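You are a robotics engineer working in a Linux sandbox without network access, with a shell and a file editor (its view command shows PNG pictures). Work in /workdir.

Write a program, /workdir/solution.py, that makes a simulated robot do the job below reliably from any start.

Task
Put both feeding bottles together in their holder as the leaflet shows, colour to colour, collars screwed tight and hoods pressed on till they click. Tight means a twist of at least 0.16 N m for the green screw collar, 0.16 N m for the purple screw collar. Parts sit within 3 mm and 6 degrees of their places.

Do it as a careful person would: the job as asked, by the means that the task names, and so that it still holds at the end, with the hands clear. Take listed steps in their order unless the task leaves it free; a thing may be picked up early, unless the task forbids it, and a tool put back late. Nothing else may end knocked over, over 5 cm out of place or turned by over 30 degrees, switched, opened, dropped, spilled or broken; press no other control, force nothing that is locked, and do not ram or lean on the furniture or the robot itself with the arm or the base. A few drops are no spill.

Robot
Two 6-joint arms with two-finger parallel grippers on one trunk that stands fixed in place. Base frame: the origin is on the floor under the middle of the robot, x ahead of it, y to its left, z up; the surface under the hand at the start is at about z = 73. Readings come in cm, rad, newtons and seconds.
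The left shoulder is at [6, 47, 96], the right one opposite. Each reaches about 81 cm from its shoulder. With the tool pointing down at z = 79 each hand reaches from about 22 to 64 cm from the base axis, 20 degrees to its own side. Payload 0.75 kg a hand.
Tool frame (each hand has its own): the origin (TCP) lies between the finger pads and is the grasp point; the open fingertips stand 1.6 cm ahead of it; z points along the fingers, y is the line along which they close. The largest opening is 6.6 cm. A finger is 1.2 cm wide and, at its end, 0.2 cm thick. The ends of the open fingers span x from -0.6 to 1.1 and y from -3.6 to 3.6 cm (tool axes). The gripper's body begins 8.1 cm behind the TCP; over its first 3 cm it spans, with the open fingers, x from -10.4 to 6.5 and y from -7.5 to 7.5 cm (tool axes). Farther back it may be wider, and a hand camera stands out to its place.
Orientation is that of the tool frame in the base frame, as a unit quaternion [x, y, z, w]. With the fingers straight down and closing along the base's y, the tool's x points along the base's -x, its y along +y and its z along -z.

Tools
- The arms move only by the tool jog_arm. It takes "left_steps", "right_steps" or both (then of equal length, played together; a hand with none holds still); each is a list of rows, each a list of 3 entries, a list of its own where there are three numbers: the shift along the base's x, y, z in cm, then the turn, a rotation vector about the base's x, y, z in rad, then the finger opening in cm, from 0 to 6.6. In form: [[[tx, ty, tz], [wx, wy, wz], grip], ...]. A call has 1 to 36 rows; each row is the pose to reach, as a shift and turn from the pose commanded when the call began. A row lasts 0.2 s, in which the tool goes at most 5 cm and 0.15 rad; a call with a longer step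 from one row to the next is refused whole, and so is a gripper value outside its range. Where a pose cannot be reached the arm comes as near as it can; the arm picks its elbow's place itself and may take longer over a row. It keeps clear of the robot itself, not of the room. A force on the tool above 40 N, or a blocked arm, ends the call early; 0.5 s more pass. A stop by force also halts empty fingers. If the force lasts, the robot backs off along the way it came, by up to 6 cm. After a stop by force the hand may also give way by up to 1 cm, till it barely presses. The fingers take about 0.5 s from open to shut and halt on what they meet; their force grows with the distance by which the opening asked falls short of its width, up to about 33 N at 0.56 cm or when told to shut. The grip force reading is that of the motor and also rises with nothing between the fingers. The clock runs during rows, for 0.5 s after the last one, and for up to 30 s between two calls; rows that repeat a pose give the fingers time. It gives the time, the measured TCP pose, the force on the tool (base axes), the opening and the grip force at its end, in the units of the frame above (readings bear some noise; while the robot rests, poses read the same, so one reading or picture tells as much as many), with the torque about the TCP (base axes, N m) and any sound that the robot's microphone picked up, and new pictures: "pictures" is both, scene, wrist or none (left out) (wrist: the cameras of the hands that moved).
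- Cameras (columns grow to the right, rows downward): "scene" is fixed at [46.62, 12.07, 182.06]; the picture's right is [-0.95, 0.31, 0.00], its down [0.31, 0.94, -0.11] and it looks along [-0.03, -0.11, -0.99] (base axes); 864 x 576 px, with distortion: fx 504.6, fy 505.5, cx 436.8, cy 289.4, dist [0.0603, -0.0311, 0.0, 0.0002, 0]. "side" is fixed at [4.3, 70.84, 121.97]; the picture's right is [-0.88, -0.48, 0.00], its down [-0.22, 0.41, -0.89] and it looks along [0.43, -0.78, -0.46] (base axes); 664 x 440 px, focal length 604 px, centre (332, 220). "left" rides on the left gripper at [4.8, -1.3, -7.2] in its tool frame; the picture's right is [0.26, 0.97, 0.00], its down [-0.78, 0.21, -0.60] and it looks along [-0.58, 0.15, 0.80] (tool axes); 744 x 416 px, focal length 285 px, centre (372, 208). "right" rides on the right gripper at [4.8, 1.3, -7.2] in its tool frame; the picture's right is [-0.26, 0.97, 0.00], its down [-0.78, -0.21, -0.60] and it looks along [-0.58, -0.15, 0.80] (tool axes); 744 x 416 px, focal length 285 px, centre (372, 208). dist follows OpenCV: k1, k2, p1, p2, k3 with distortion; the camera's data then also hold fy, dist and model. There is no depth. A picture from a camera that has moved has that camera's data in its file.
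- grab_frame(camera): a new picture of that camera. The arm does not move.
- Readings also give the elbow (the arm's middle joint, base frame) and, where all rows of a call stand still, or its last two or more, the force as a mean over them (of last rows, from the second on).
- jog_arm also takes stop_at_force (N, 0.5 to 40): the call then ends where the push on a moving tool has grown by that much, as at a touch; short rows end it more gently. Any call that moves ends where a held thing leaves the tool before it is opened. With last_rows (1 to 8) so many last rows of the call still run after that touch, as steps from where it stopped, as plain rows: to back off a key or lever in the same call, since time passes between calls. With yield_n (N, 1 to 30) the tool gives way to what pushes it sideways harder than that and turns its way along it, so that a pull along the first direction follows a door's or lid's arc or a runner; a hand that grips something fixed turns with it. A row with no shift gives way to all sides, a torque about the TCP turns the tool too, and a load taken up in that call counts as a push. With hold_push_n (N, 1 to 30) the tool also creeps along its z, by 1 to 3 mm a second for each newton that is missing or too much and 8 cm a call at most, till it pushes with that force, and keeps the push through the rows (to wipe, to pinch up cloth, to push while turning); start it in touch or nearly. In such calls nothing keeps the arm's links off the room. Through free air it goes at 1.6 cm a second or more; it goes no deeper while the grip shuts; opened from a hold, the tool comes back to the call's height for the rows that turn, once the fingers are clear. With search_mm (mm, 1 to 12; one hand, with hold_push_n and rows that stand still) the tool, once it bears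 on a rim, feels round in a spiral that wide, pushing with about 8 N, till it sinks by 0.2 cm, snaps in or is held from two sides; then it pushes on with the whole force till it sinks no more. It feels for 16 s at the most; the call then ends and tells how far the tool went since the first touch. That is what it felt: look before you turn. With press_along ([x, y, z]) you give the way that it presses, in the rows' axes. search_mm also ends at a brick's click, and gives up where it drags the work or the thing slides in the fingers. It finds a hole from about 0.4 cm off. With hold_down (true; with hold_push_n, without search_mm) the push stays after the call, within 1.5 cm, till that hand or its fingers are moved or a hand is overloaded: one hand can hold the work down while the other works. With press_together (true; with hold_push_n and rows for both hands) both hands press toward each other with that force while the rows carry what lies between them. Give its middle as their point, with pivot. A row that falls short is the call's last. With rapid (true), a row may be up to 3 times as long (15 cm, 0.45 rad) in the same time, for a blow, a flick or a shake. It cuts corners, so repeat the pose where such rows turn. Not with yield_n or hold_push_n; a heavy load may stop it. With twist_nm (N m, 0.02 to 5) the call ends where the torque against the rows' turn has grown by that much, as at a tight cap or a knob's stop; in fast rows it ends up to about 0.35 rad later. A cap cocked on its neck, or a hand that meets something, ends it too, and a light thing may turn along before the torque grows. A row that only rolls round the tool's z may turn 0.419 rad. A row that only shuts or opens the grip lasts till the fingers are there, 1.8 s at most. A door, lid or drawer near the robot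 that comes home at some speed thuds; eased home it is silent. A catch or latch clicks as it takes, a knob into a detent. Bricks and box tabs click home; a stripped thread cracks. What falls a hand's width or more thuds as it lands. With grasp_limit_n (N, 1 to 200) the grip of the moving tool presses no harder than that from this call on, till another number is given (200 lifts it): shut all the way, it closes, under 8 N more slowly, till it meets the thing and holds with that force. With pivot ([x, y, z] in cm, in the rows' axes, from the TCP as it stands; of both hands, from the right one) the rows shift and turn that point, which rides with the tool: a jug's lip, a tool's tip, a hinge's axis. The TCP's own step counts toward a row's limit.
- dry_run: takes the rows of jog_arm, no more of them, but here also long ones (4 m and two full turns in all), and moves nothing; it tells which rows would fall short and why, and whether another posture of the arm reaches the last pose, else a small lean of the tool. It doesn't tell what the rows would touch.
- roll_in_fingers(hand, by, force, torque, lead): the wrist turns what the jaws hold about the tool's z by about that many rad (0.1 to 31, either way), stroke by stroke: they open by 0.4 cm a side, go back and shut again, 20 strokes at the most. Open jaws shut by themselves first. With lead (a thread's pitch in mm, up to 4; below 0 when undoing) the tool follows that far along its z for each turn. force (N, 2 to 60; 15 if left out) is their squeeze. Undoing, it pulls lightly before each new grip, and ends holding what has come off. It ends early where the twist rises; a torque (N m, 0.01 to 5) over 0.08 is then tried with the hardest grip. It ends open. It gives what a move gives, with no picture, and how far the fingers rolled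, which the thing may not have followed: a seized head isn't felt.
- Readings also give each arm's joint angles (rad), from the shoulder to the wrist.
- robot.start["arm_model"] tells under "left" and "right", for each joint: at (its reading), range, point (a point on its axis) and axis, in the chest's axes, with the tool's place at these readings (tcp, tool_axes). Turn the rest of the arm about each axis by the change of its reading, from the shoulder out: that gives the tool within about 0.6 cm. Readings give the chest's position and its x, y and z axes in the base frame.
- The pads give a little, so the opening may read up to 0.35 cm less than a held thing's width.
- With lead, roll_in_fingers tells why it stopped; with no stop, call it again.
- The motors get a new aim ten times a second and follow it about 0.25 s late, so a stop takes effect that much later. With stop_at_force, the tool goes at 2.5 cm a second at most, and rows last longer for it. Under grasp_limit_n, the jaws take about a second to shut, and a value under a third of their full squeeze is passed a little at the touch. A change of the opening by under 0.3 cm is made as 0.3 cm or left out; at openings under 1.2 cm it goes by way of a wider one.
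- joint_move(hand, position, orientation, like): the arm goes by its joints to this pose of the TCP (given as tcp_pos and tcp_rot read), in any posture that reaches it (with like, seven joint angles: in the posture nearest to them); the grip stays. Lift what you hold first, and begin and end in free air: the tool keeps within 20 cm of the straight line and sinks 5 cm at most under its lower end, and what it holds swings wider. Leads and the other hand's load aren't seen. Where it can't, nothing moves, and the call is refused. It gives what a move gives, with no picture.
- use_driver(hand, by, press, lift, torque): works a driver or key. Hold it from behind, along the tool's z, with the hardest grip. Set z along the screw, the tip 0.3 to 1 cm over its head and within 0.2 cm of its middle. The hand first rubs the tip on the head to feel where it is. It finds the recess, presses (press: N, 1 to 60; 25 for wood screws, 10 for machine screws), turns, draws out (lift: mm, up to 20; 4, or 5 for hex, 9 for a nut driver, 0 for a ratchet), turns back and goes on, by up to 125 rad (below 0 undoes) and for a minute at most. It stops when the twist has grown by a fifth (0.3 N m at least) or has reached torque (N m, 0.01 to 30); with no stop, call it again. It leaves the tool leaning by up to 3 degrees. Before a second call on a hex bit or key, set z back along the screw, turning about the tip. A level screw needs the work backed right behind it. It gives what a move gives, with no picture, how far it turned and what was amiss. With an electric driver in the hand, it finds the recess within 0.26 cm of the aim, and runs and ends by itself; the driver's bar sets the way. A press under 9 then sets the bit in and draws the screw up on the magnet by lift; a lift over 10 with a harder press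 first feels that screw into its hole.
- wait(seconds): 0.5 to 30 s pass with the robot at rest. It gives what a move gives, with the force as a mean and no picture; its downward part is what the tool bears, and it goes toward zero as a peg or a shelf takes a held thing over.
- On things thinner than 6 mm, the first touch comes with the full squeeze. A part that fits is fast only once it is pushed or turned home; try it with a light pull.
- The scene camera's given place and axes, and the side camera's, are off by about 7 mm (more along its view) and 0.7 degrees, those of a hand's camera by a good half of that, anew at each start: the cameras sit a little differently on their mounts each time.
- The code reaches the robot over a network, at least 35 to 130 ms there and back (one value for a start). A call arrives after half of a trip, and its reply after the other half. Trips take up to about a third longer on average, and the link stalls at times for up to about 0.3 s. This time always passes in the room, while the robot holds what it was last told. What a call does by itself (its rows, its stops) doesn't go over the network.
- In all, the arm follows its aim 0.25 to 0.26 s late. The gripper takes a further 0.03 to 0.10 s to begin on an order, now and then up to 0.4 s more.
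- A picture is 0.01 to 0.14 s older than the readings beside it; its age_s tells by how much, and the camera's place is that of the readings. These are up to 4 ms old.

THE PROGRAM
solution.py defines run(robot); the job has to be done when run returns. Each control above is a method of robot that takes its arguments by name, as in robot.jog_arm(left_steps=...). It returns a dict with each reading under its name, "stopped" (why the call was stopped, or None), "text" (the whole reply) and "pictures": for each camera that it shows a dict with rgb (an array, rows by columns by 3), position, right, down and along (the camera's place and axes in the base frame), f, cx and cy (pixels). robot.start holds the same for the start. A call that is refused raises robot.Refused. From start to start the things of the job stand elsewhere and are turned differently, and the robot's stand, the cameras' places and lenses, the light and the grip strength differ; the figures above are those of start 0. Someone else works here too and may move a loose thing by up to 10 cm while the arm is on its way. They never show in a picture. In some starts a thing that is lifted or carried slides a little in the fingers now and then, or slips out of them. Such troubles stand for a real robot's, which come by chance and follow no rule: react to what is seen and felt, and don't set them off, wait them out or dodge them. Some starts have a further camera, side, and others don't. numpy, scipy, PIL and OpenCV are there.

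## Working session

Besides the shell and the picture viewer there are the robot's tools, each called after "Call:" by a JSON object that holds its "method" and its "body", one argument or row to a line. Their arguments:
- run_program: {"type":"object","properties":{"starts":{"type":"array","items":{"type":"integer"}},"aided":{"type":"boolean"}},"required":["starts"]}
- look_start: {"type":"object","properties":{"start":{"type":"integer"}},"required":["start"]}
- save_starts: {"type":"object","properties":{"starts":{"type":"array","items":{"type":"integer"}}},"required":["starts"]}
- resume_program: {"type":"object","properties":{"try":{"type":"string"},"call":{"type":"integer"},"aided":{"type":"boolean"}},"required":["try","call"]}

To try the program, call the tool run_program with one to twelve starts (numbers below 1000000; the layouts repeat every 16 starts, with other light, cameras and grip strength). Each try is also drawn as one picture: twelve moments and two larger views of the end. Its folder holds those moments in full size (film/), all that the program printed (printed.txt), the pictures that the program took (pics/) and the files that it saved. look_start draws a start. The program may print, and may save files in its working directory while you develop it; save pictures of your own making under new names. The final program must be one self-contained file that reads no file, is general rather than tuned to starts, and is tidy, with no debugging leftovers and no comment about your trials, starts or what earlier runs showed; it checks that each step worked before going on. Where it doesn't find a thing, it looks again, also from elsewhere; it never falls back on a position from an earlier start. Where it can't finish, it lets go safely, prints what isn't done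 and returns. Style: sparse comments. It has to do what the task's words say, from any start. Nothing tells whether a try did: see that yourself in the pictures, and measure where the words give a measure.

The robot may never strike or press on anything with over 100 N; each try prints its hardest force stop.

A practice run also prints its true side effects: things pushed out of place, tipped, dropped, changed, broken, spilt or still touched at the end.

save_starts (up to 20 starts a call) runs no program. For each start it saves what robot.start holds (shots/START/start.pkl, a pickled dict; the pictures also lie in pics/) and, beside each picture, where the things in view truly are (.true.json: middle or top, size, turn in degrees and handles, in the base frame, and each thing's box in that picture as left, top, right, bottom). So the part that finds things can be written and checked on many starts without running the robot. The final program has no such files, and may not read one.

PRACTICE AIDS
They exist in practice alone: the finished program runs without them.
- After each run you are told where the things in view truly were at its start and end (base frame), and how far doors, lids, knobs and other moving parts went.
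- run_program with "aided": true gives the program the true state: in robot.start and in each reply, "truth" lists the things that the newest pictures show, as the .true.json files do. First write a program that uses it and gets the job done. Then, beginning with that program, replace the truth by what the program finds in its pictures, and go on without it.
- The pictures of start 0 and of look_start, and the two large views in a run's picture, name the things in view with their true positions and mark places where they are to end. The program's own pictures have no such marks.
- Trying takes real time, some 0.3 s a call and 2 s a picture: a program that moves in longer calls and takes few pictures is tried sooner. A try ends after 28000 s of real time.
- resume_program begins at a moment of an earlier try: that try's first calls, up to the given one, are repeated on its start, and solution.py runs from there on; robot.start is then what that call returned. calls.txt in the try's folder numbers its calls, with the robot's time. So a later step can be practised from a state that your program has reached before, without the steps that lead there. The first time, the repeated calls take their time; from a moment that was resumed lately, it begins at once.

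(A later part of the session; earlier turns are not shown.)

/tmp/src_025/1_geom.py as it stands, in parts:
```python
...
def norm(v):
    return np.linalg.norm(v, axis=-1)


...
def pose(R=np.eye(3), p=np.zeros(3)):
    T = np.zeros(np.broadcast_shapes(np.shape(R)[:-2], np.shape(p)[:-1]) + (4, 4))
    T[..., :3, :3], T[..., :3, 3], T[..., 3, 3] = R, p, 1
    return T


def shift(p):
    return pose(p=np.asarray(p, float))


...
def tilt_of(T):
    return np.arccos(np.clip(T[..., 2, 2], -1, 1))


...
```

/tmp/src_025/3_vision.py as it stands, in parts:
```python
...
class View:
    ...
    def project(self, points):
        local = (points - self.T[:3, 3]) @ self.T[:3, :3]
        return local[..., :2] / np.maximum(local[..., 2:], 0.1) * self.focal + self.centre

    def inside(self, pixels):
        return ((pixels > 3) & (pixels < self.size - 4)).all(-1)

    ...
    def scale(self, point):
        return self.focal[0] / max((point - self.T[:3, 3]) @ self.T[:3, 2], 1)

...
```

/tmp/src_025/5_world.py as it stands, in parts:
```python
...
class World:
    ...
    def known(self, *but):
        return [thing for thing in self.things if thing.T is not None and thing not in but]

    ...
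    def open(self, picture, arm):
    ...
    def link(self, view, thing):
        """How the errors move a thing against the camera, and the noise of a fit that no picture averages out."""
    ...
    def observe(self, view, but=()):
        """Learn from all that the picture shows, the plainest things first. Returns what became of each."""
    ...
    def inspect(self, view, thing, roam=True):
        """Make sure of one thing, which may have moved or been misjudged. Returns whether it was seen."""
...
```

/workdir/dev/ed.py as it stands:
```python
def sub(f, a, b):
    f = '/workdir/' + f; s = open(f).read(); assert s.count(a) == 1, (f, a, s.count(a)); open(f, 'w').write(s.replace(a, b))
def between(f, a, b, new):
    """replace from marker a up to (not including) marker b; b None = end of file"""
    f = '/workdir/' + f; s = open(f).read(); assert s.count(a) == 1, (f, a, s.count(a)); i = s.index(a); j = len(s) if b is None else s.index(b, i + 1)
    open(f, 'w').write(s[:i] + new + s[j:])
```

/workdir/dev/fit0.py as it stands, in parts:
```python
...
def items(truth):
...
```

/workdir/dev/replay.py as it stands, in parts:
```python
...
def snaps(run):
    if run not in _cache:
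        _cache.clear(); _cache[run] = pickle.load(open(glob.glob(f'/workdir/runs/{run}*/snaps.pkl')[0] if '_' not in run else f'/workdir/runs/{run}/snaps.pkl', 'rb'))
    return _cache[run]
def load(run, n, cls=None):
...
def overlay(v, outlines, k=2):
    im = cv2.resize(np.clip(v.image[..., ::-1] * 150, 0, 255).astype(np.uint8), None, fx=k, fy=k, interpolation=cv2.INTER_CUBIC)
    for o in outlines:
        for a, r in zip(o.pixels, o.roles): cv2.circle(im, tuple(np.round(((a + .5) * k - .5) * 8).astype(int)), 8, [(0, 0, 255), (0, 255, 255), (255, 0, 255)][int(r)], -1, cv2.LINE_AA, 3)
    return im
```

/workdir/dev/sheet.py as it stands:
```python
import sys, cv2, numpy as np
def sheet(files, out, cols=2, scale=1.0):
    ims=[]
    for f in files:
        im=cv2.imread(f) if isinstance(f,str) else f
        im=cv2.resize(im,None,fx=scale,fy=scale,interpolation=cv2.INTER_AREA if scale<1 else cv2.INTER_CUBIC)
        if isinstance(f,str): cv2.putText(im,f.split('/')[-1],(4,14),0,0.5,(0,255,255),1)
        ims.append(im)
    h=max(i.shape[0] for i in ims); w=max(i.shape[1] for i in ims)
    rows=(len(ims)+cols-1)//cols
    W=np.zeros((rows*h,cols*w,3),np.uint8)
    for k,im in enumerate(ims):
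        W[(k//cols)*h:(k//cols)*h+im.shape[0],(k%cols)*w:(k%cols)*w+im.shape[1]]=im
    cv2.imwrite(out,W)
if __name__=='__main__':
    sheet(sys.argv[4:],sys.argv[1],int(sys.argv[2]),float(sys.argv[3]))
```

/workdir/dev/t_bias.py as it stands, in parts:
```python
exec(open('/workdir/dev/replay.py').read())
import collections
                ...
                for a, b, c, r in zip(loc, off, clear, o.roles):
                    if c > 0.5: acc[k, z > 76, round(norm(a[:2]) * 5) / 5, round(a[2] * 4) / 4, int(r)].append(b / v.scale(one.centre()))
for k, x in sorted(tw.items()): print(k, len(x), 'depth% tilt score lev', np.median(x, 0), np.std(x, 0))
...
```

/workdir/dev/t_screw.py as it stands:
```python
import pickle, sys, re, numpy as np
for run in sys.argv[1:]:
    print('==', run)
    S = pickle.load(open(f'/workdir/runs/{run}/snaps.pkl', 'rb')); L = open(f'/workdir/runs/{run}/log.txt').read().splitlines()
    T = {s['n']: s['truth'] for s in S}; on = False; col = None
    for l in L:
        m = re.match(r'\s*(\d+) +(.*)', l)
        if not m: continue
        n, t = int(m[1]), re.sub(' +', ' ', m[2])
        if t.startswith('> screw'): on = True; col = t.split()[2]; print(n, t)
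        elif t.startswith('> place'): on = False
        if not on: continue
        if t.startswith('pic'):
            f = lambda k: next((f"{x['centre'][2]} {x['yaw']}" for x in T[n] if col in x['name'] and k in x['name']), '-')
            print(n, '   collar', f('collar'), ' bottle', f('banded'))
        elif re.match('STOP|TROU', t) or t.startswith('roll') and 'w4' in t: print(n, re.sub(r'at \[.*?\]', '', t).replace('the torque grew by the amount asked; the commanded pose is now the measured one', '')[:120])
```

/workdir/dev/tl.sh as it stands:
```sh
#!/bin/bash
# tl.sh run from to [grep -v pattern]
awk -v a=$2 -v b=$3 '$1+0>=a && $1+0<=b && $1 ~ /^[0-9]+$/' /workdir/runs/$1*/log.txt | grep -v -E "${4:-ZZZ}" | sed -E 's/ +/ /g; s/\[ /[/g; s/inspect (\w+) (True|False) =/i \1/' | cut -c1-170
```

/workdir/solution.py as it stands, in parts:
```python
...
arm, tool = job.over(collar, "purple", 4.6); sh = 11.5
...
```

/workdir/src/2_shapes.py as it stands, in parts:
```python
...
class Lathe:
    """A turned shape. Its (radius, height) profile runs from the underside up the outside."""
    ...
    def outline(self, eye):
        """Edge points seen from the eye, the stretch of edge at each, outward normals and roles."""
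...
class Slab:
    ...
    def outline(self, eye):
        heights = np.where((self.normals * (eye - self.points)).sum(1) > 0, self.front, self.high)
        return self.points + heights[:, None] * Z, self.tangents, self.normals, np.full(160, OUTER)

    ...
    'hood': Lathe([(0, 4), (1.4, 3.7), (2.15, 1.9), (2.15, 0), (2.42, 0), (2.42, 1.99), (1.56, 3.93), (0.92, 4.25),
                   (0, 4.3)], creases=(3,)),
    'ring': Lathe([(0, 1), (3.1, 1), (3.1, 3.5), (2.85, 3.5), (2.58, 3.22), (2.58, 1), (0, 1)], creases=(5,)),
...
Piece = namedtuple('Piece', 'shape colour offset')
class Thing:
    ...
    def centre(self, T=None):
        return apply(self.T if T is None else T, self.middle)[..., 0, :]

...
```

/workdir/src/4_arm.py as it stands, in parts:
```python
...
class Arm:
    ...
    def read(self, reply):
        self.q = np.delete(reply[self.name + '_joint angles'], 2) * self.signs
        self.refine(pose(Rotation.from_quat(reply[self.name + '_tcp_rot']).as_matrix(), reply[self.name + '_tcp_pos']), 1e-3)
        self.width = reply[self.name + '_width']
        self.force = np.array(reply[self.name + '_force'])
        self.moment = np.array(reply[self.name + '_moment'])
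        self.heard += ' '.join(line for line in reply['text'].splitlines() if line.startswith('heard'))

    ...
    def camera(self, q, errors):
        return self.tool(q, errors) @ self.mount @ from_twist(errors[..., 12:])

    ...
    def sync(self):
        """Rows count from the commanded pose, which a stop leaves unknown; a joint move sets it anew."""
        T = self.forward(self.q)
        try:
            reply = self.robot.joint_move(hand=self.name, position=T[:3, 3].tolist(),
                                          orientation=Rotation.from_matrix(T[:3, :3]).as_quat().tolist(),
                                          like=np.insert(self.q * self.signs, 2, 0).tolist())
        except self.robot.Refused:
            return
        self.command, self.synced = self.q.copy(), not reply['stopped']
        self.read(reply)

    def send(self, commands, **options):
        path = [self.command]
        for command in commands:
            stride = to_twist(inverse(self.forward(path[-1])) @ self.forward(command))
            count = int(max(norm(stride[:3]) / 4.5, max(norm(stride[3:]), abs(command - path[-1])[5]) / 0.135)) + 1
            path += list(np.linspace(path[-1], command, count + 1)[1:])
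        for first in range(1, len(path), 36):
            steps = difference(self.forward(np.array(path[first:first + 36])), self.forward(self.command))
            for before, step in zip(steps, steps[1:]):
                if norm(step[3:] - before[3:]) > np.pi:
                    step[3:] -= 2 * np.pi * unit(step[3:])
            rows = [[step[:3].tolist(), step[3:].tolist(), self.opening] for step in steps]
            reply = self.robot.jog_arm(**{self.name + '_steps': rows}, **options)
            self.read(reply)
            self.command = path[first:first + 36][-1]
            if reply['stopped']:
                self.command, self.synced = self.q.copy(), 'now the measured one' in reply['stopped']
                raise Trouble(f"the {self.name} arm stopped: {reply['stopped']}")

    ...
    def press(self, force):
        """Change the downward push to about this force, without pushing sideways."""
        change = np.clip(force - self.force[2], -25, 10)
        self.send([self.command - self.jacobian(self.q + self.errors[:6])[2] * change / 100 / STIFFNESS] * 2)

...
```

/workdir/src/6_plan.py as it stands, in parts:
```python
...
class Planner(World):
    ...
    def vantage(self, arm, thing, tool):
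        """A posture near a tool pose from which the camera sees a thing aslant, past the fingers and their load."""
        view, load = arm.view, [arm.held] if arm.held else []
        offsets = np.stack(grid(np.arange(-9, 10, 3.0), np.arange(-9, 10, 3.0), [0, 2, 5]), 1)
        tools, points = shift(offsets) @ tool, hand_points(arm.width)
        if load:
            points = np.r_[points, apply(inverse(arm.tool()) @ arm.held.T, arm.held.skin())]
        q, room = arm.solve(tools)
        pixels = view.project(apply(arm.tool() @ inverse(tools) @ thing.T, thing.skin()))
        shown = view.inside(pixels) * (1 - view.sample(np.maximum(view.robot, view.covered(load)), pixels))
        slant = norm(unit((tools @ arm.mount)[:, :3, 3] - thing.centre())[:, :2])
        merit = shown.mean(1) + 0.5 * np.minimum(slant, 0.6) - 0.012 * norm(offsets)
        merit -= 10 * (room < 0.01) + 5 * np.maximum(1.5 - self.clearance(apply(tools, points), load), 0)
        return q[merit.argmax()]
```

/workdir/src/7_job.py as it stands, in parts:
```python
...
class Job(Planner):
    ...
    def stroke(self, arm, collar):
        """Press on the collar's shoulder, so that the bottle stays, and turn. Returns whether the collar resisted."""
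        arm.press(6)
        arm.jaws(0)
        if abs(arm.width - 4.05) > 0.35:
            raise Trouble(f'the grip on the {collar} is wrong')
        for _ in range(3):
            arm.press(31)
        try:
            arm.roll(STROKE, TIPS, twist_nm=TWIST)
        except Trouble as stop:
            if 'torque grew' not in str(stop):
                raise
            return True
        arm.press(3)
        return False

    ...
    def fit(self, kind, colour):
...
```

Call:
{"method": "resume_program", "body": {
  "try": "026_start0",
  "call": 439,
  "aided": true
}}

```text
start 0: the program ran to its end; ended at 867 s after 129 calls; force stops 1, the hardest at 42 N; side effects: fb purple collar is still touched; picture: runs/028_start0/film.png
truly, at the start (base frame, cm): twin bottle holder middle [41.1, -13.9, 74.8], turned -23.0 degrees; green banded bottle middle [56.8, 31.3, 79.2], turned 62.0 degrees; blue vent tube middle [43.9, 36.9, 77.4], turned 20.0 degrees; amber teat middle [56.2, 20.0, 75.8], turned 104.0 degrees; purple banded bottle middle [54.0, -40.2, 79.2], turned 28.0 degrees; blue vent tube middle [35.1, -25.4, 77.4], turned -7.0 degrees; amber teat middle [51.3, -28.0, 75.8], turned 159.0 degrees; green screw collar middle [38.7, 22.6, 75.1], turned 10.0 degrees; green teat hood middle [46.0, 28.5, 75.9], turned -90.0 degrees; purple screw collar middle [48.5, -46.1, 75.1], turned -119.0 degrees; purple teat hood middle [40.8, -42.3, 75.6], turned 108.0 degrees; purple bottle board middle [54.4, -38.4, 74.9], turned -113.0 degrees; green bottle board middle [48.5, 22.0, 74.9], turned -90.0 degrees
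truly, at the end (base frame, cm): twin bottle holder middle [41.3, -1.8, 74.8], turned -63.0 degrees; green banded bottle middle [39.1, 2.5, 79.5], turned 159.0 degrees; blue vent tube middle [39.1, 2.5, 82.1], turned 149.0 degrees; amber teat middle [39.1, 2.4, 87.2], turned -112.0 degrees; purple banded bottle middle [43.4, -6.2, 79.5], turned -85.0 degrees; amber teat middle [43.5, -6.3, 87.2], turned 109.0 degrees; green screw collar middle [39.1, 2.5, 85.0], turned -4.0 degrees; green teat hood middle [46.0, 28.5, 75.9], turned -90.0 degrees; purple screw collar middle [43.4, -6.2, 85.0], turned -82.0 degrees; purple teat hood middle [40.8, -42.3, 75.6], turned 108.0 degrees; green bottle board middle [48.5, 22.0, 74.9], turned -90.0 degrees; purple bottle board middle [54.4, -38.4, 74.9], turned -113.0 degrees; feeding bottle leaflet middle [83.1, 0.3, 86.3], turned -80.0 degrees
t 42 N (the readings are from after the stop); the commanded pose is now the measured one
```

```bash
cd /workdir; grep -E "EXP|STOP|Error" runs/028*/log.txt | cut -c1-100; python3 dev/t_screw.py 028_start0 | grep collar | head -7
```

```text
470   STOPPED stopped in row 36 (right hand): the torque grew by the amount asked; the commanded pos
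488   STOPPED stopped in row 3 (right hand): the torque grew by the amount asked; the commanded pose
510  EXP 3 2.4 0.08 (52.0, 48.0)
512  EXP 3 -1.2 0.03 (35.0, 31.0)
517  EXP 10 8.9 0.15 (18.0, 14.0)
519  EXP 10 9.2 0.13 (1.0, -3.0)
524  EXP 20 20.1 0.26 (-16.0, -20.0)
526  EXP 20 19.8 0.22 (-33.0, -37.0)
531  EXP 33 25.2 0.23 (-50.0, -54.0)
533  EXP 33 27.7 0.15 (-67.0, -71.0)
536  EXP back 35.4 -0.34 (-60.0, -64.0)
539  EXP back 35.3 -0.1 (-52.0, -63.0)
542  EXP back 32.5 -0.16 (-43.0, -62.0)
545  EXP back 33.0 -0.19 (-34.0, -61.0)
548  EXP 26.2 0.2 (-40.0, -62.0)
551  EXP 35.4 0.05 (-47.0, -63.0)
554  EXP 31.5 0.06 (-54.0, -63.0)
557  EXP 32.3 0.09 (-61.0, -64.0)
560  EXP 36.0 0.37 (-67.0, -70.0)
563  EXP 31.4 0.31 (-74.0, -76.0)
566  EXP 30.6 0.26 (-81.0, -84.0)
568  STOPPED stopped in row 1 (right hand): the force on the tool passed its limit at 42 N (the read
444    collar 85.5 -91.0  bottle 79.5 85.0
446    collar 85.5 -91.0  bottle 79.5 85.0
463    collar 85.2 -5.0  bottle 79.5 83.0
475    collar 85.0 85.0  bottle 79.5 81.0
492    collar 85.0 70.0  bottle 79.5 66.0
494    collar 85.0 70.0  bottle 79.5 66.0
496    collar 85.0 70.0  bottle 79.5 66.0
```

```bash
cd /workdir; PYTHONPATH=dev python3 - <<'EOF'
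from ed import *
sub('src/4_arm.py', """                self.command, self.synced = self.q.copy(), 'now the measured one' in reply['stopped']
""", """                self.command, self.synced = self.q + self.play[:, 0], 'now the measured one' in reply['stopped']
                self.play_doubt[:, 0, 0] += self.play[:, 1] ** 2
""")
sub('src/4_arm.py', """        self.command, self.synced = self.q.copy(), not reply['stopped']
""", """        self.command, self.synced = self.q.copy(), not reply['stopped']
        self.play_doubt[:, 0, 0] += self.play[:, 1] ** 2
""")
sub('src/7_job.py', "arm.press(31)", "arm.press(30)")
EOF
dev/tl.sh 026_start9 612 645 "settle|move|travel" | cut -c1-150; dev/tl.sh 026_start9 735 785 "settle|move|travel|pic" | cut -c1-150
```

```text
613 pic613 None whol86 bboa94 bboa99 wlea99 gbot44 pbot46 ghoo86 phoo58
613 > pick ghoo gbot
613 plan ghoo gbot = plan(0.8 L tip0.4 lean0 goal[34.14 2.88 85.89] tilt0) 
615 pic615 L 
615 i ghoo True 0.58/1.00 tw[-0.31 -0.09 0.88] at [47.07 50.6 72.99] tilt 0.2 true [47.2, 50.6, 75.1] 0 err [-1.23 -0.05 0.43]
615 plan ghoo gbot = plan(0.6 L tip0.4 lean0 goal[34.14 2.88 85.89] tilt0) 
617 pic617 L 
617 i ghoo True 0.48/1.00 tw[-0.49 -0.1 1.56] at [47.07 50.59 73. ] tilt 0.0 true [47.2, 50.6, 75.1] 0 err [-1.25 -0.09 0.46]
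617 plan ghoo gbot = plan(0.6 L tip0.4 lean0 goal[34.14 2.88 85.89] tilt0) 
622 pic622 L 
622 i ghoo True 0.55/1.00 tw[-0.23 -0.14 0.35] at [47.07 50.59 73. ] tilt 0.0 true [47.2, 50.6, 75.1] 0 err [-1.27 -0.13 0.49]
625 jaws L 0 200 = w4.8 at [47.45 50.65 74.99] F[-2.8 0. 1.9] M[0.01 0.02 0.02] q5 0.06 lag -4
627 pic627 L 
627 i ghoo True 0.46/1.00 tw[-0.75 0.43 1.44] at [47.14 50.5 76.14] tilt 1.1 true [47.4, 50.5, 78.2] 0 err [-3.06 0.01 0.87]
627 < pick ghoo gbot = plan(0.6 L tip0.4 lean0 goal[34.14 2.88 85.89] tilt0) 
627 > put L gbot
627 > hover L gbot
629 pic629 L whol51 bboa67 pbot55
629 i gbot False 0.13/0.25 tw[-0.44 0.25 0.05] at [34.13 2.88 74.09] tilt 0.0 true [34.1, 2.9, 79.5] 0 err [0.36 -0.19 -0.07]
629 i ghoo True 0.52/0.96 tw[0.13 -0.09 0.06] at [43.78 11.79 90.67] tilt 1.0 true [43.9, 11.6, 92.7] 2 err [-0.88 1.67 1.23]
631 pic631 None whol88 bboa95 bboa99 wlea99 gbot43 pbot47 phoo54
633 pic633 L bboa68 bboa60 pbot65
633 i gbot 0.43/0.13 tw[1.34 -0.47 -2.03] at [34.14 2.88 74.09] tilt 0.0 true [34.1, 2.9, 79.5] 0 err [0.43 -0.2 -0.07]
633 i ghoo True 0.46/0.91 tw[0.17 -0.12 -0.28] at [25.7 9.55 90.02] tilt 2.2 true [25.9, 9.4, 92.1] 2 err [-1.58 0.78 0.72]
635 pic635 None whol88 bboa97 bboa99 wlea99 gbot42 pbot46 phoo60
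637 pic637 L bboa62 bboa62 pbot59
637 i gbot 0.45/0.13 tw[0.98 0.34 -1.5 ] at [34.15 2.88 74.09] tilt 0.0 true [34.1, 2.9, 79.5] 0 err [0.48 -0.2 -0.07]
637 i ghoo True 0.47/0.92 tw[0.23 -0.07 -0.3 ] at [25.51 9.75 90.02] tilt 2.1 true [25.7, 9.6, 92.1] 2 err [-1.47 0.81 0.73]
639 pic639 None whol88 bboa96 bboa99 wlea99 gbot42 pbot47 phoo54
641 pic641 L bboa62 bboa67 pbot58
641 i gbot 0.43/0.09 tw[0.96 0.76 -1.12] at [34.15 2.88 74.09] tilt 0.0 true [34.1, 2.9, 79.5] 0 err [0.55 -0.2 -0.08]
641 i ghoo True 0.47/0.91 tw[0.08 0.02 0.15] at [25.87 9.49 90.23] tilt 1.1 true [26.0, 9.3, 92.3] 1 err [-1.01 1.59 0.83]
643 pic643 None whol88 bboa96 bboa99 wlea99 gbot42 pbot47 phoo60
643 TROUBLE the place for the green hood could not be made out
643 TROUBLE the place for the green hood could not be made out
643 TROUBLE the place for the green hood could not be made out
643 > recover 
644 jaws L 0 200 = w4.8 at [24.18 46.9 104.49] F[1.4 -1.3 0.9] M[0.03 -0.03 0.05] q5 -0.02 lag 25
645 > place hood green
645 > put L gbot
645 > hover L gbot
735 > sink L 0.60
737 < sink L 0.60 = True 
738 i gbot 0.47/0.17 tw[-0.24 -0.35 1.5 ] at [34.17 2.93 74.09] tilt 0.0 true [34.2, 2.9, 79.5] 0 err [-0.25 0.35 -0.06]
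738 ADOPT ghoo mark 0.61 [0.53 -0.14 0.14 -3.62 -13.03 -0.61]
738 i ghoo True 0.24/0.91 tw[-1.64 0.53 0.22] at [34.72 2.77 86.19] tilt 13.8 true [34.3, 2.9, 88.2] 2 err [-0.7 0.24 0.76]
738 misfit ghoo = (0.05 0.23 0.24) 
740 i gbot 0.31/0.09 tw[-1.38 -0.4 0.35] at [34.17 2.93 74.09] tilt 0.0 true [34.1, 2.9, 79.5] 1 err [0.75 0.36 -0.06]
740 i ghoo True 0.39/0.97 tw[-1.44 0.6 0.57] at [33.75 3.11 87.08] tilt 13.0 true [34.4, 2.9, 89.1] 15 err [-1.92 0.43 0.77]
742 > sink L 0.60
744 < sink L 0.60 = False 
746 i gbot 0.53/0.16 tw[-0.86 -0.76 1.52] at [34.17 2.93 74.09] tilt 0.0 true [34.2, 2.9, 79.5] 0 err [-0.24 0.35 -0.06]
746 i ghoo False 0.30/0.93 tw[0.46 -0.51 -0.41] at [34.12 2.75 86.88] tilt 0.2 true [34.3, 2.6, 88.9] 4 err [-1.76 1.54 1.31]
746 TROUBLE the green hood is not seen over its place
746 TROUBLE the green hood is not seen over its place
746 > recover 
747 jaws L 0 200 = w4.8 at [34.46 2.52 89.05] F[0.3 -0.2 -2.1] M[-0.01 -0.05 0.04] q5 -0.28 lag 5
748 > place hood green
748 > put L gbot
748 > hover L gbot
750 i gbot True 0.64/0.40 tw[-0.36 -0.46 0.73] at [34.18 2.92 74.09] tilt 0.0 true [34.2, 2.9, 79.5] 0 err [-0.18 0.21 -0.06]
750 i ghoo True 0.47/0.92 tw[0.3 -0.41 -0.18] at [25.28 -6.44 93.2 ] tilt 0.3 true [25.5, -6.5, 95.3] 4 err [-2.03 0.61 0.5 ]
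752 i gbot 0.61/0.21 tw[-0.59 -0.41 0.62] at [34.18 2.92 74.09] tilt 0.0 true [34.2, 2.9, 79.5] 0 err [-0.19 0.21 -0.06]
752 i ghoo True 0.38/0.93 tw[0.1 0.16 -0.08] at [34.17 3.29 91.15] tilt 0.5 true [34.4, 3.2, 93.2] 3 err [-2.21 0.68 0.98]
755 i gbot 0.49/0.16 tw[-0.45 -0.52 0.44] at [34.18 2.92 74.09] tilt 0.0 true [34.2, 2.9, 79.5] 0 err [-0.18 0.22 -0.06]
755 i ghoo True 0.34/0.95 tw[-0.16 0.03 0.26] at [34.08 3.33 86.8 ] tilt 0.7 true [34.3, 3.2, 88.8] 3 err [-2.46 1.26 1.46]
763 > sink L 0.60
765 < sink L 0.60 = True 
766 i gbot 0.51/0.17 tw[-0.38 -0.43 1.6 ] at [34.18 2.92 74.09] tilt 0.0 true [34.2, 2.9, 79.5] 0 err [-0.18 0.21 -0.05]
766 ADOPT ghoo mark 0.59 [0.26 -0.12 0.03 -2.52 -6.64 -0.49]
766 i ghoo True 0.34/0.99 tw[-1.08 -0.11 0.14] at [34.4 2.79 86.11] tilt 7.3 true [34.3, 2.8, 88.2] 3 err [-1.5 0.9 0.4]
766 misfit ghoo = (0.05 0.20 0.13) 
768 i gbot 0.58/0.13 tw[-1.21 -0.22 1.45] at [34.18 2.92 74.09] tilt 0.0 true [34.1, 2.9, 79.5] 0 err [0.84 0.21 -0.05]
768 i ghoo True 0.34/0.97 tw[-0.29 -0.01 -0.31] at [34.02 3.01 86.73] tilt 3.5 true [34.3, 2.9, 88.8] 10 err [-1.59 0.71 0.76]
769 > sink L 0.60
771 < sink L 0.60 = True 
772 i gbot 0.59/0.17 tw[0.09 0.02 1.33] at [34.18 2.92 74.09] tilt 0.0 true [34.2, 2.9, 79.5] 0 err [-0.16 0.2 -0.05]
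772 i ghoo False 0.27/0.99 tw[0.09 0.02 0.28] at [34.27 2.87 86.11] tilt 0.3 true [34.5, 2.9, 88.2] 6 err [-2.31 -0.17 0.65]
772 misfit ghoo = (0.09 0.22 0.01) 
774 i gbot 0.61/0.16 tw[-0.43 0.04 1.5 ] at [34.18 2.92 74.09] tilt 0.0 true [34.2, 2.9, 79.5] 0 err [-0.16 0.19 -0.05]
774 ADOPT ghoo mark 0.61 [-0.08 0.11 0.03 1.78 0.99 0.2 ]
774 i ghoo True 0.34/0.97 tw[-1.64 0.22 0.04] at [34.12 3.05 86.74] tilt 2.3 true [34.4, 2.9, 88.8] 7 err [-2.39 0.72 0.92]
775 > sink L 0.60
777 < sink L 0.60 = True 
778 i gbot 0.47/0.17 tw[0.19 -1.16 1.51] at [34.18 2.92 74.1 ] tilt 0.0 true [34.2, 2.8, 79.5] 1 err [-0.14 1.19 -0.05]
778 ADOPT ghoo mark 0.57 [0.1 -0.08 0.03 -1.77 -2.74 -0.47]
778 i ghoo True 0.31/0.98 tw[-1.6 0.09 0.18] at [34.33 2.68 86.09] tilt 3.9 true [34.4, 2.7, 88.1] 5 err [-1.92 0.7 1.34]
778 misfit ghoo = (0.15 0.19 0.07) 
778 > snap L ghoo
779 press L 6 = w4.8 at [34.58 2.65 88.14] F[1. -0.5 6. ] M[0.09 -0.09 0.04] q5 -0.55 lag 5
780 press L 12 = w4.8 at [34.56 2.7 88.09] F[1.6 -0.1 12.9] M[0.18 -0.07 0.02] q5 -0.55 lag 5
781 press L 17 = w4.8 at [34.47 2.77 88.05] F[-1.2 0.3 14.6] M[0.06 -0.17 -0.05] q5 -0.55 lag 5
782 HEARD heard: snap
782 press L 22 = w4.84 at [34.45 2.82 87.87] F[1.8 -3.4 23.8] M[0.22 -0.04 -0.03] q5 -0.55 lag 5
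783 > let_go L
784 jaws L 6.60 = w6.6 at [34.58 2.85 86.03] F[-0.1 0.5 0.6] M[-0.01 0. 0.02] q5 -0.55 lag 5
785 > seated L ghoo green
```

```bash
cd /workdir/runs/026_start9; python3 ../../dev/sheet.py /tmp/a.png 2 0.5 v622.jpg v633.jpg v738.jpg v746.jpg v755.jpg v772.jpg
```

```text
(no output)
```

View /tmp/a.png

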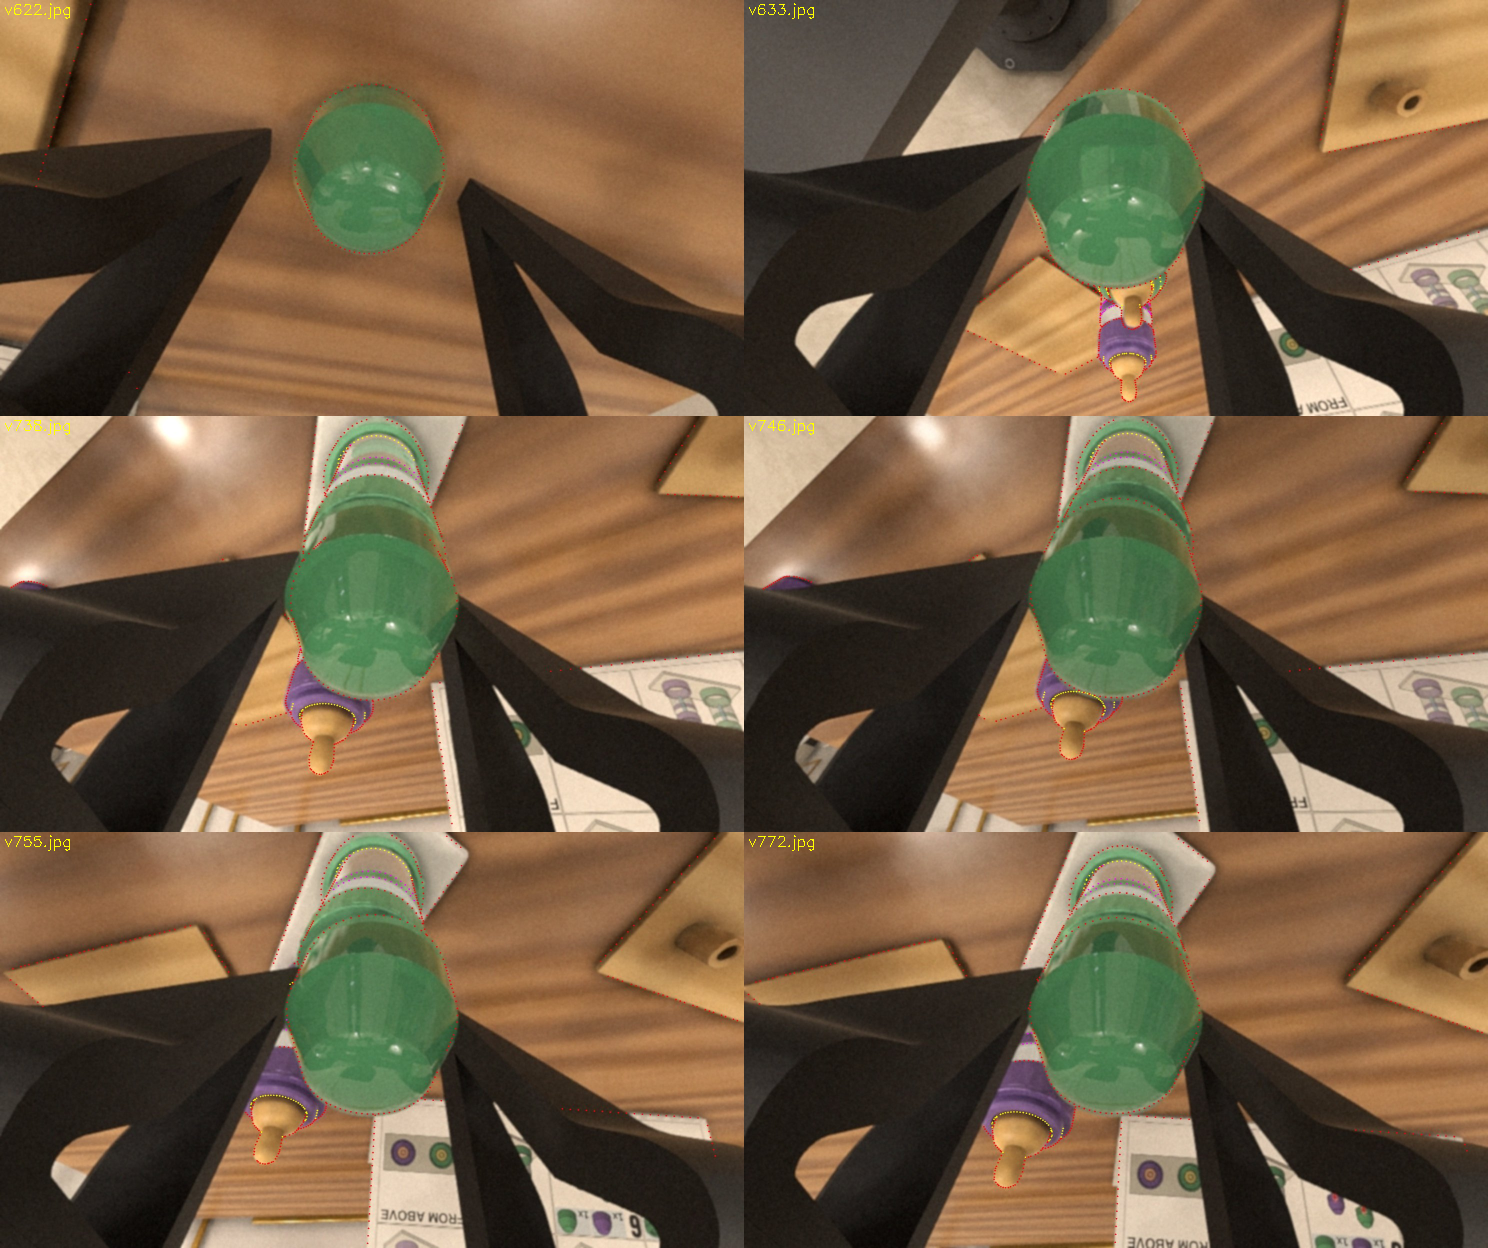

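```bash
cd /workdir; python3 dev/t_bias.py hood,collar 026_start0 026_start15 026_start9 | grep -E "depth"; PYTHONPATH=dev python3 - <<'EOF'
from ed import *
sub('src/2_shapes.py', "(0, 4.3)], creases=(3,))", "(0, 4.3)], creases=(3, 5))")
sub('src/6_plan.py', """        view, load = arm.view, [arm.held] if arm.held else []
""", """        view, load = arm.view, [arm.held] if arm.held else []
        view.T = arm.camera(arm.q, arm.errors)
""")
EOF
sed -i 's/round(norm(a\[:2\]) \* 5) \/ 5/round(norm(a[:2]) * 10) \/ 10/' dev/t_bias.py; python3 dev/t_bias.py hood,collar 026_start0 026_start15 026_start9 | sed 's/np.//'
```

```text
('collar', False) 11 depth% tilt score lev [-0.64  0.62  0.63  0.64] [0.31 0.24 0.06 0.06]
('collar', True) 78 depth% tilt score lev [-0.52  1.21  0.7   0.6 ] [0.84 0.46 0.09 0.09]
('hood', False) 19 depth% tilt score lev [-0.53  0.71  0.61  0.47] [0.93 1.1  0.1  0.09]
('hood', True) 9 depth% tilt score lev [-1.42  1.07  0.46  0.46] [0.97 0.55 0.08 0.06]
('collar', False) 11 depth% tilt score lev [-0.64  0.62  0.63  0.64] [0.31 0.24 0.06 0.06]
('collar', True) 78 depth% tilt score lev [-0.52  1.21  0.7   0.6 ] [0.84 0.46 0.09 0.09]
('hood', False) 20 depth% tilt score lev [-0.44  1.24  0.54  0.48] [0.69 0.9  0.11 0.07]
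('hood', True) 9 depth% tilt score lev [-0.63  1.09  0.48  0.45] [0.75 1.15 0.11 0.04]
('collar', False) [2.1, 0.0, 0.0] 128 -0.01 mm
('collar', False) [2.5, 0.0, 0.0] 189 -0.03 mm
('collar', False) [2.5, 2.0, 0.0] 331 0.44 mm
('collar', False) [2.0, 2.5, 1.0] 123 -0.06 mm
('collar', False) [2.0, 2.5, 0.0] 86 0.09 mm
('collar', False) [2.1, 2.5, 1.0] 101 -0.14 mm
('collar', False) [2.1, 2.5, 0.0] 54 0.10 mm
('collar', False) [1.5, 2.75, 0.0] 97 -0.08 mm
('collar', False) [1.5, 2.75, 1.0] 223 -0.00 mm
('collar', False) [1.6, 2.75, 0.0] 108 -0.09 mm
('collar', False) [1.6, 2.75, 1.0] 216 -0.03 mm
('collar', True) [2.5, 0.0, 0.0] 1432 -0.05 mm
('collar', True) [2.5, 0.25, 0.0] 68 0.31 mm
('collar', True) [2.5, 0.5, 0.0] 68 0.32 mm
('collar', True) [2.5, 0.75, 0.0] 148 0.34 mm
('collar', True) [2.5, 1.0, 0.0] 78 0.27 mm
('collar', True) [2.5, 1.25, 0.0] 72 0.18 mm
('collar', True) [2.5, 1.5, 0.0] 174 0.16 mm
('collar', True) [2.5, 1.75, 0.0] 82 0.07 mm
('collar', True) [2.5, 2.0, 0.0] 1398 0.20 mm
('collar', True) [2.0, 2.25, 1.0] 85 0.42 mm
('collar', True) [2.1, 2.25, 1.0] 67 0.45 mm
('collar', True) [2.0, 2.5, 1.0] 437 0.09 mm
('collar', True) [2.0, 2.5, 0.0] 313 0.09 mm
('collar', True) [2.1, 2.5, 1.0] 376 0.10 mm
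('collar', True) [2.1, 2.5, 0.0] 254 0.10 mm
('collar', True) [1.5, 2.75, 0.0] 493 -0.09 mm
('collar', True) [1.5, 2.75, 1.0] 818 -0.05 mm
('collar', True) [1.6, 2.75, 0.0] 632 -0.08 mm
('collar', True) [1.6, 2.75, 1.0] 919 -0.07 mm
('hood', False) [2.4, 0.0, 0.0] 277 0.14 mm
('hood', False) [2.4, 1.0, 0.0] 41 -0.41 mm
('hood', False) [2.4, 2.0, 1.0] 295 -0.11 mm
('hood', False) [2.4, 2.0, 0.0] 242 0.42 mm
('hood', False) [1.6, 4.0, 0.0] 288 0.09 mm
('hood', True) [2.4, 2.0, 1.0] 130 -0.03 mm
('hood', True) [2.4, 2.0, 0.0] 167 0.39 mm
('hood', True) [1.6, 4.0, 0.0] 79 0.04 mm
```

```bash
cd /workdir; cat > /tmp/t.py <<'EOF'
exec(open('/workdir/dev/replay.py').read())
ims=[]
for run,ns in (('026_start15',None),('026_start0',None),('026_start9',None)):
    k=0
    for s in snaps(run):
        if not s['arm']: continue
        for slot,T,p in s['things']:
            if T is None or p[0][0]!='hood' or len(p)>1: continue
            w,v=load(run,s); t=next(t for t in w.things if t.slot.start==slot)
            d=norm(t.centre()-v.T[:3,3]); px=v.project(t.centre())
            if d>17 or not v.inside(px): continue
            k+=1
            if k%6!=1 or k>36: continue
            w.observe(v,[t]); w.inspect(v,t,False)
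            im=overlay(v,[v.outline(t,t.T,w.known(t))],3); r=int(3.6*v.scale(t.centre())*3); x,y=(px*3).astype(int)
            im=cv2.copyMakeBorder(im,r,r,r,r,0)[y:y+2*r,x:x+2*r]; im=cv2.resize(im,(300,300),interpolation=cv2.INTER_AREA)
            cv2.putText(im,f"{run[9:]}:{s['n']}",(2,12),0,.45,(0,255,255)); ims.append(im)
while len(ims)%5: ims.append(ims[0]*0)
cv2.imwrite('/tmp/a.png',np.vstack([np.hstack(ims[i:i+5]) for i in range(0,min(len(ims),15),5)]))
EOF
python3 /tmp/t.py
```

```text
bash:  6477 Killed                     python3 /tmp/t.py
```

View /tmp/a.png

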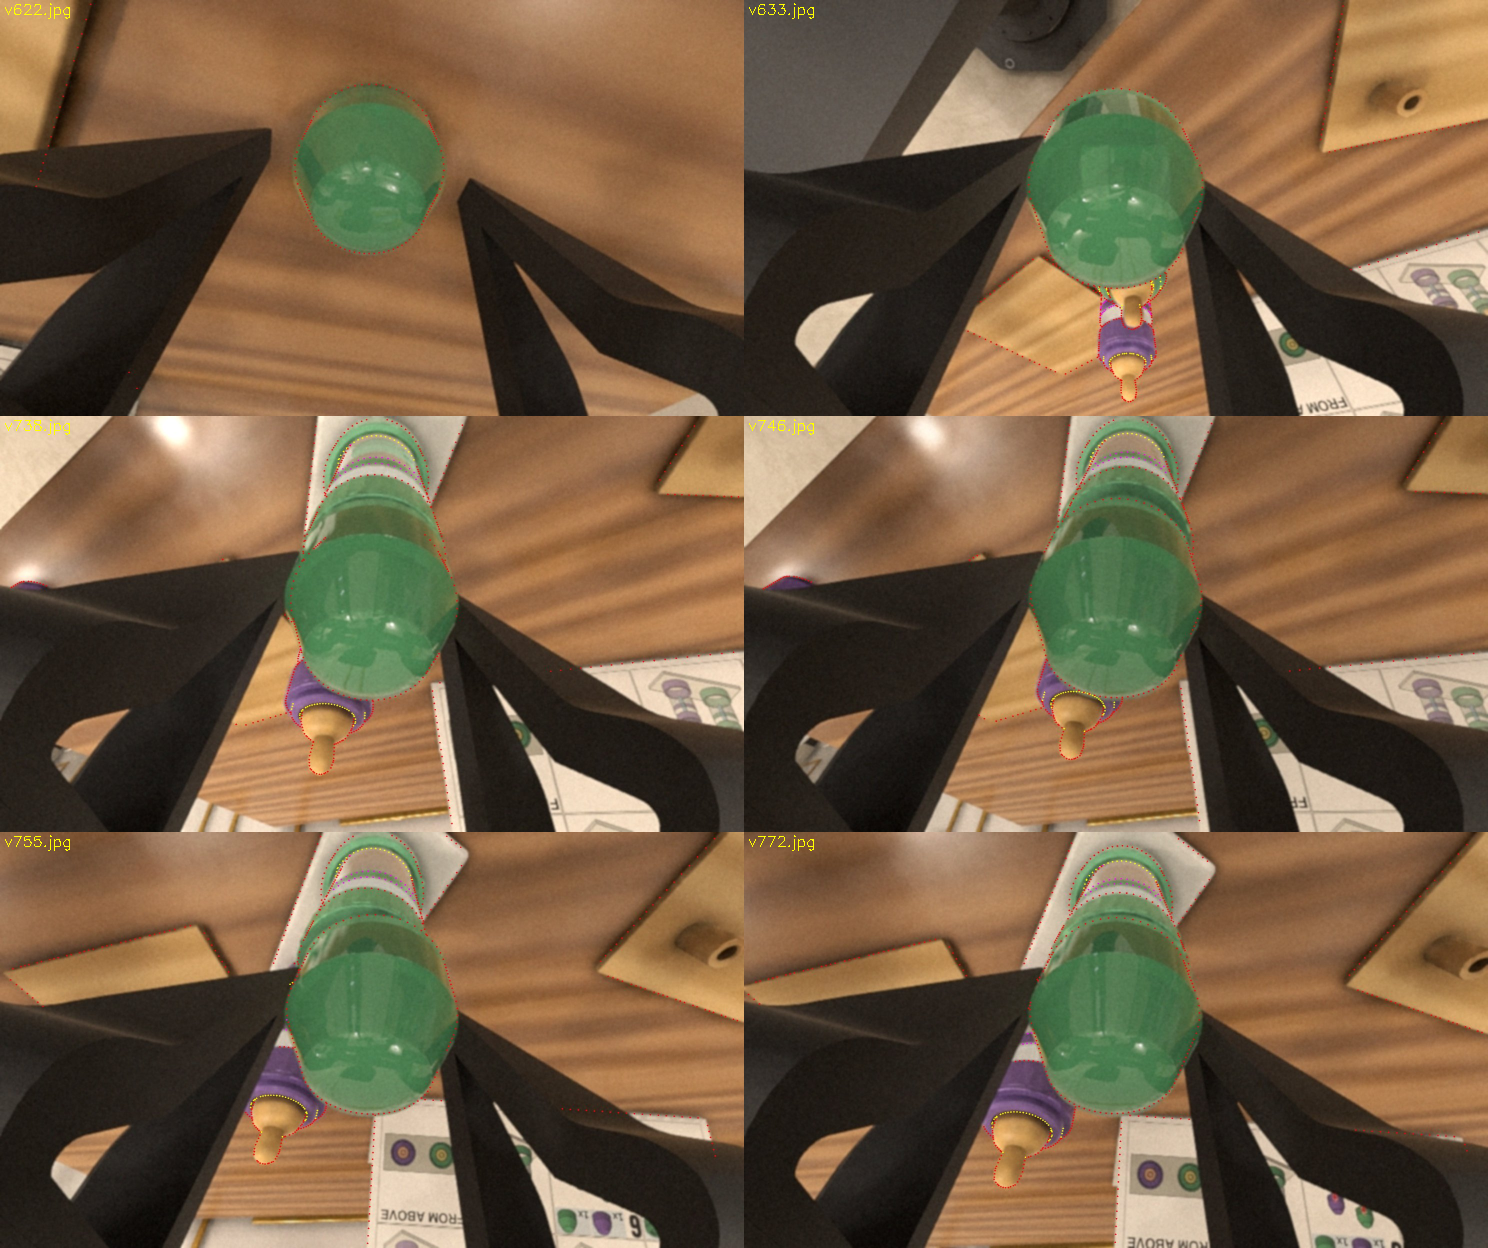

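```bash
cd /workdir; cat > dev/t_close.py <<'EOF'
exec(open('/workdir/dev/replay.py').read())
import gc
def closeups(kind, runs, far=17, every=1):
    k = 0
    for run in runs:
        for s in snaps(run):
            if not s['arm']: continue
            eye = np.array(s['picture']['position'])
            for slot, T, p in s['things']:
                if T is None or p[0][0] != kind or len(p) > 1 or norm(T[:3, 3] - eye) > far: continue
                k += 1
                if k % every: continue
                gc.collect(); w, v = load(run, s); t = next(t for t in w.things if t.slot.start == slot)
                if not v.inside(v.project(t.centre())): continue
                w.observe(v, [t]); v.label = f"{run[9:]}:{s['n']}"; yield w, v, t
def crop(w, v, t, size=300):
    im = overlay(v, [v.outline(t, t.T, w.known(t))], 4); r = int(3.4 * v.scale(t.centre()) * 4); x, y = (v.project(t.centre()) * 4).astype(int)
    im = cv2.resize(cv2.copyMakeBorder(im, r, r, r, r, 0)[y:y + 2 * r, x:x + 2 * r], (size, size), interpolation=cv2.INTER_AREA)
    cv2.putText(im, v.label, (2, 12), 0, .45, (0, 255, 255)); return im
def sheet(ims, cols, out='/tmp/a.png'):
    while len(ims) % cols: ims.append(ims[0] * 0)
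    cv2.imwrite(out, np.vstack([np.hstack(ims[i:i + cols]) for i in range(0, len(ims), cols)]))
EOF
python3 - <<'EOF'
exec(open('/workdir/dev/t_close.py').read())
ims=[]
for w,v,t in closeups('hood',['026_start15','026_start0'],19,6):
    w.inspect(v,t,False); ims.append(crop(w,v,t,350))
sheet(ims[:8],4,'/tmp/b.png')
EOF
```

```text
(no output)
```

View /tmp/b.png

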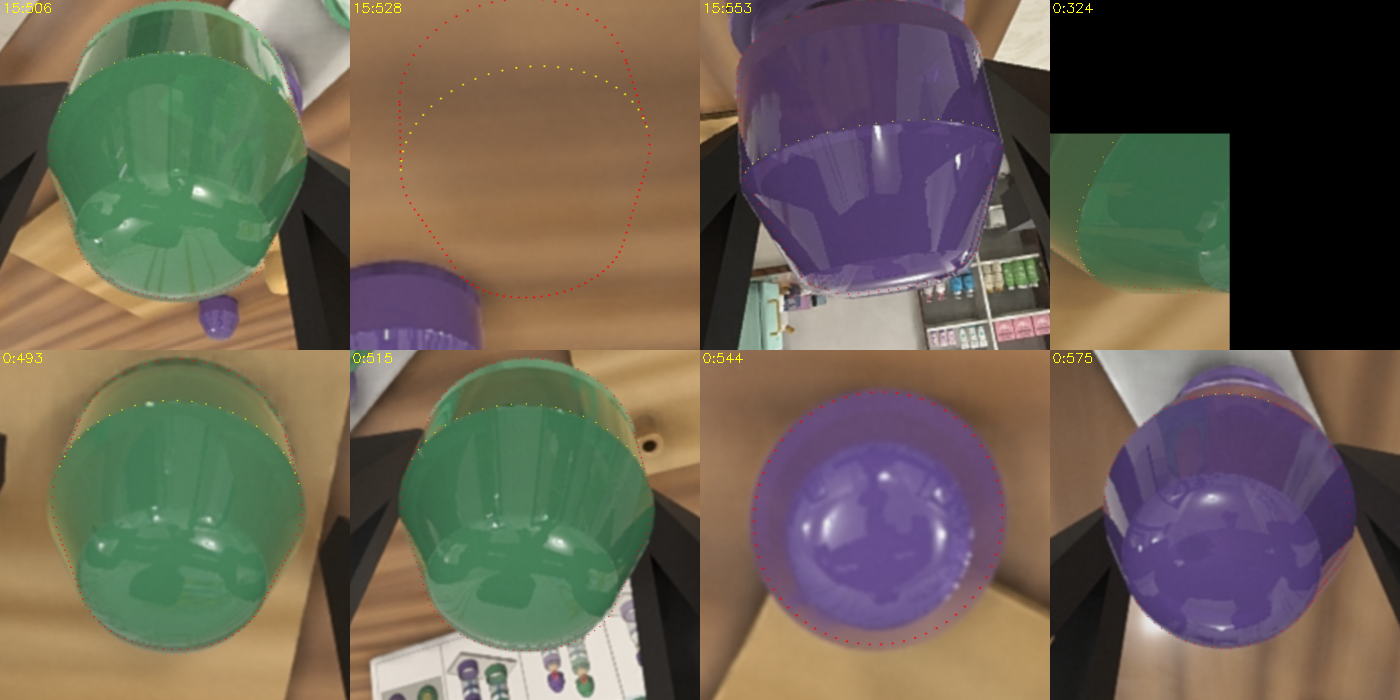

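```bash
cd /workdir; cat > dev/t_prof.py <<'EOF'
exec(open('/workdir/dev/t_close.py').read())
kind = sys.argv[1]
MODELS = {
 'hood': (lambda x: Lathe([(0, 4), (1.4, 3.7), (2.15, 1.9), (2.15, 0), (x[0], 0), (x[1], x[2]), (x[3], x[4]), (x[5], x[6]), (0, x[7])], creases=(3, 5, 6)), [2.42, 2.44, 1.99, 1.56, 3.93, .92, 4.25, 4.3]),
 'collar': (lambda x: Lathe([(x[6], 2.0), (2.1, 2.0), (2.1, 0), (x[0], 0), (x[1], x[2]), (x[3], x[2]), (x[3], x[4]), (1.85, x[5]), (x[6], x[5]), (x[6], 2.0)], creases=(2, 8)), [2.5, 2.52, 1.92, 2.07, 2.55, 2.65, 1.55]),
}
make, x = MODELS[kind]; x = np.array(x); data = []
for w, v, t in closeups(kind, ['026_start15', '026_start0', '026_start9'], 24, int(sys.argv[2])):
    if not w.inspect(v, t, False): continue
    G, noise = w.link(v, t); doubt = np.diag([.15, .15, .15, .05, .05, .05]) ** 2; T = t.T
    z = min((73, 73.8, 84.15, 83.7, 85.8), key=lambda z: abs(z - T[2, 3]))
    if not v.arm.held and tilt_of(T) < .06 and abs(z - T[2, 3]) < .3 and z < 80: T = shift([*T[:2, 3], z]); doubt = np.diag([.15, .15, .01, .002, .002, .002]) ** 2
    v.maps = {k: m for k, m in v.maps.items() if k == t.colour}; v.light = v.yellow = None; v.arm = v.changes = None
    data.append((v, t, T, doubt, [o for o in w.known(t) if norm(o.centre() - t.centre()) < 12]))
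print(len(data), 'views')
def score(x):
    shape = make(x); out = []
    for v, t, T, doubt, others in data:
        t.pieces = [Piece(shape, t.colour, pose())]; f = v.fit(t, T, doubt, others, rounds=4); out.append(f.score if f else 0)
    return np.mean(out)
best = score(x); print(x, best)
for step in (.04, .04, .02, .02):
    for i in range(len(x)):
        for s in (step, -step):
            y = x.copy(); y[i] += s; c = score(y)
            if c > best + .001: x, best = y, c; break
    print(x, best, flush=True)
EOF
python3 dev/t_prof.py hood 3 & python3 dev/t_prof.py collar 4; wait
```

```text
27 views
[2.5  2.52 1.92 2.07 2.55 2.65 1.55] 0.6378128703973865
[2.5  2.52 1.96 2.03 2.55 2.65 1.55] 0.6485692312966795
32 views
[2.42 2.44 1.99 1.56 3.93 0.92 4.25 4.3 ] 0.4034107270410028
[2.46 2.44 2.03 1.56 3.93 0.92 4.25 4.3 ] 0.4326233941536217
[2.5  2.52 1.96 2.03 2.55 2.65 1.55] 0.6485692312966795
[2.46 2.48 2.07 1.56 3.93 0.92 4.25 4.26] 0.4436864267056697
[2.52 2.52 1.96 2.03 2.53 2.65 1.55] 0.6508995106019737
[2.46 2.48 2.09 1.54 3.93 0.92 4.25 4.26] 0.448149651873745
[2.52 2.52 1.96 2.05 2.51 2.65 1.55] 0.6597766172620275
[2.46 2.48 2.09 1.54 3.93 0.92 4.25 4.26] 0.448149651873745
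```

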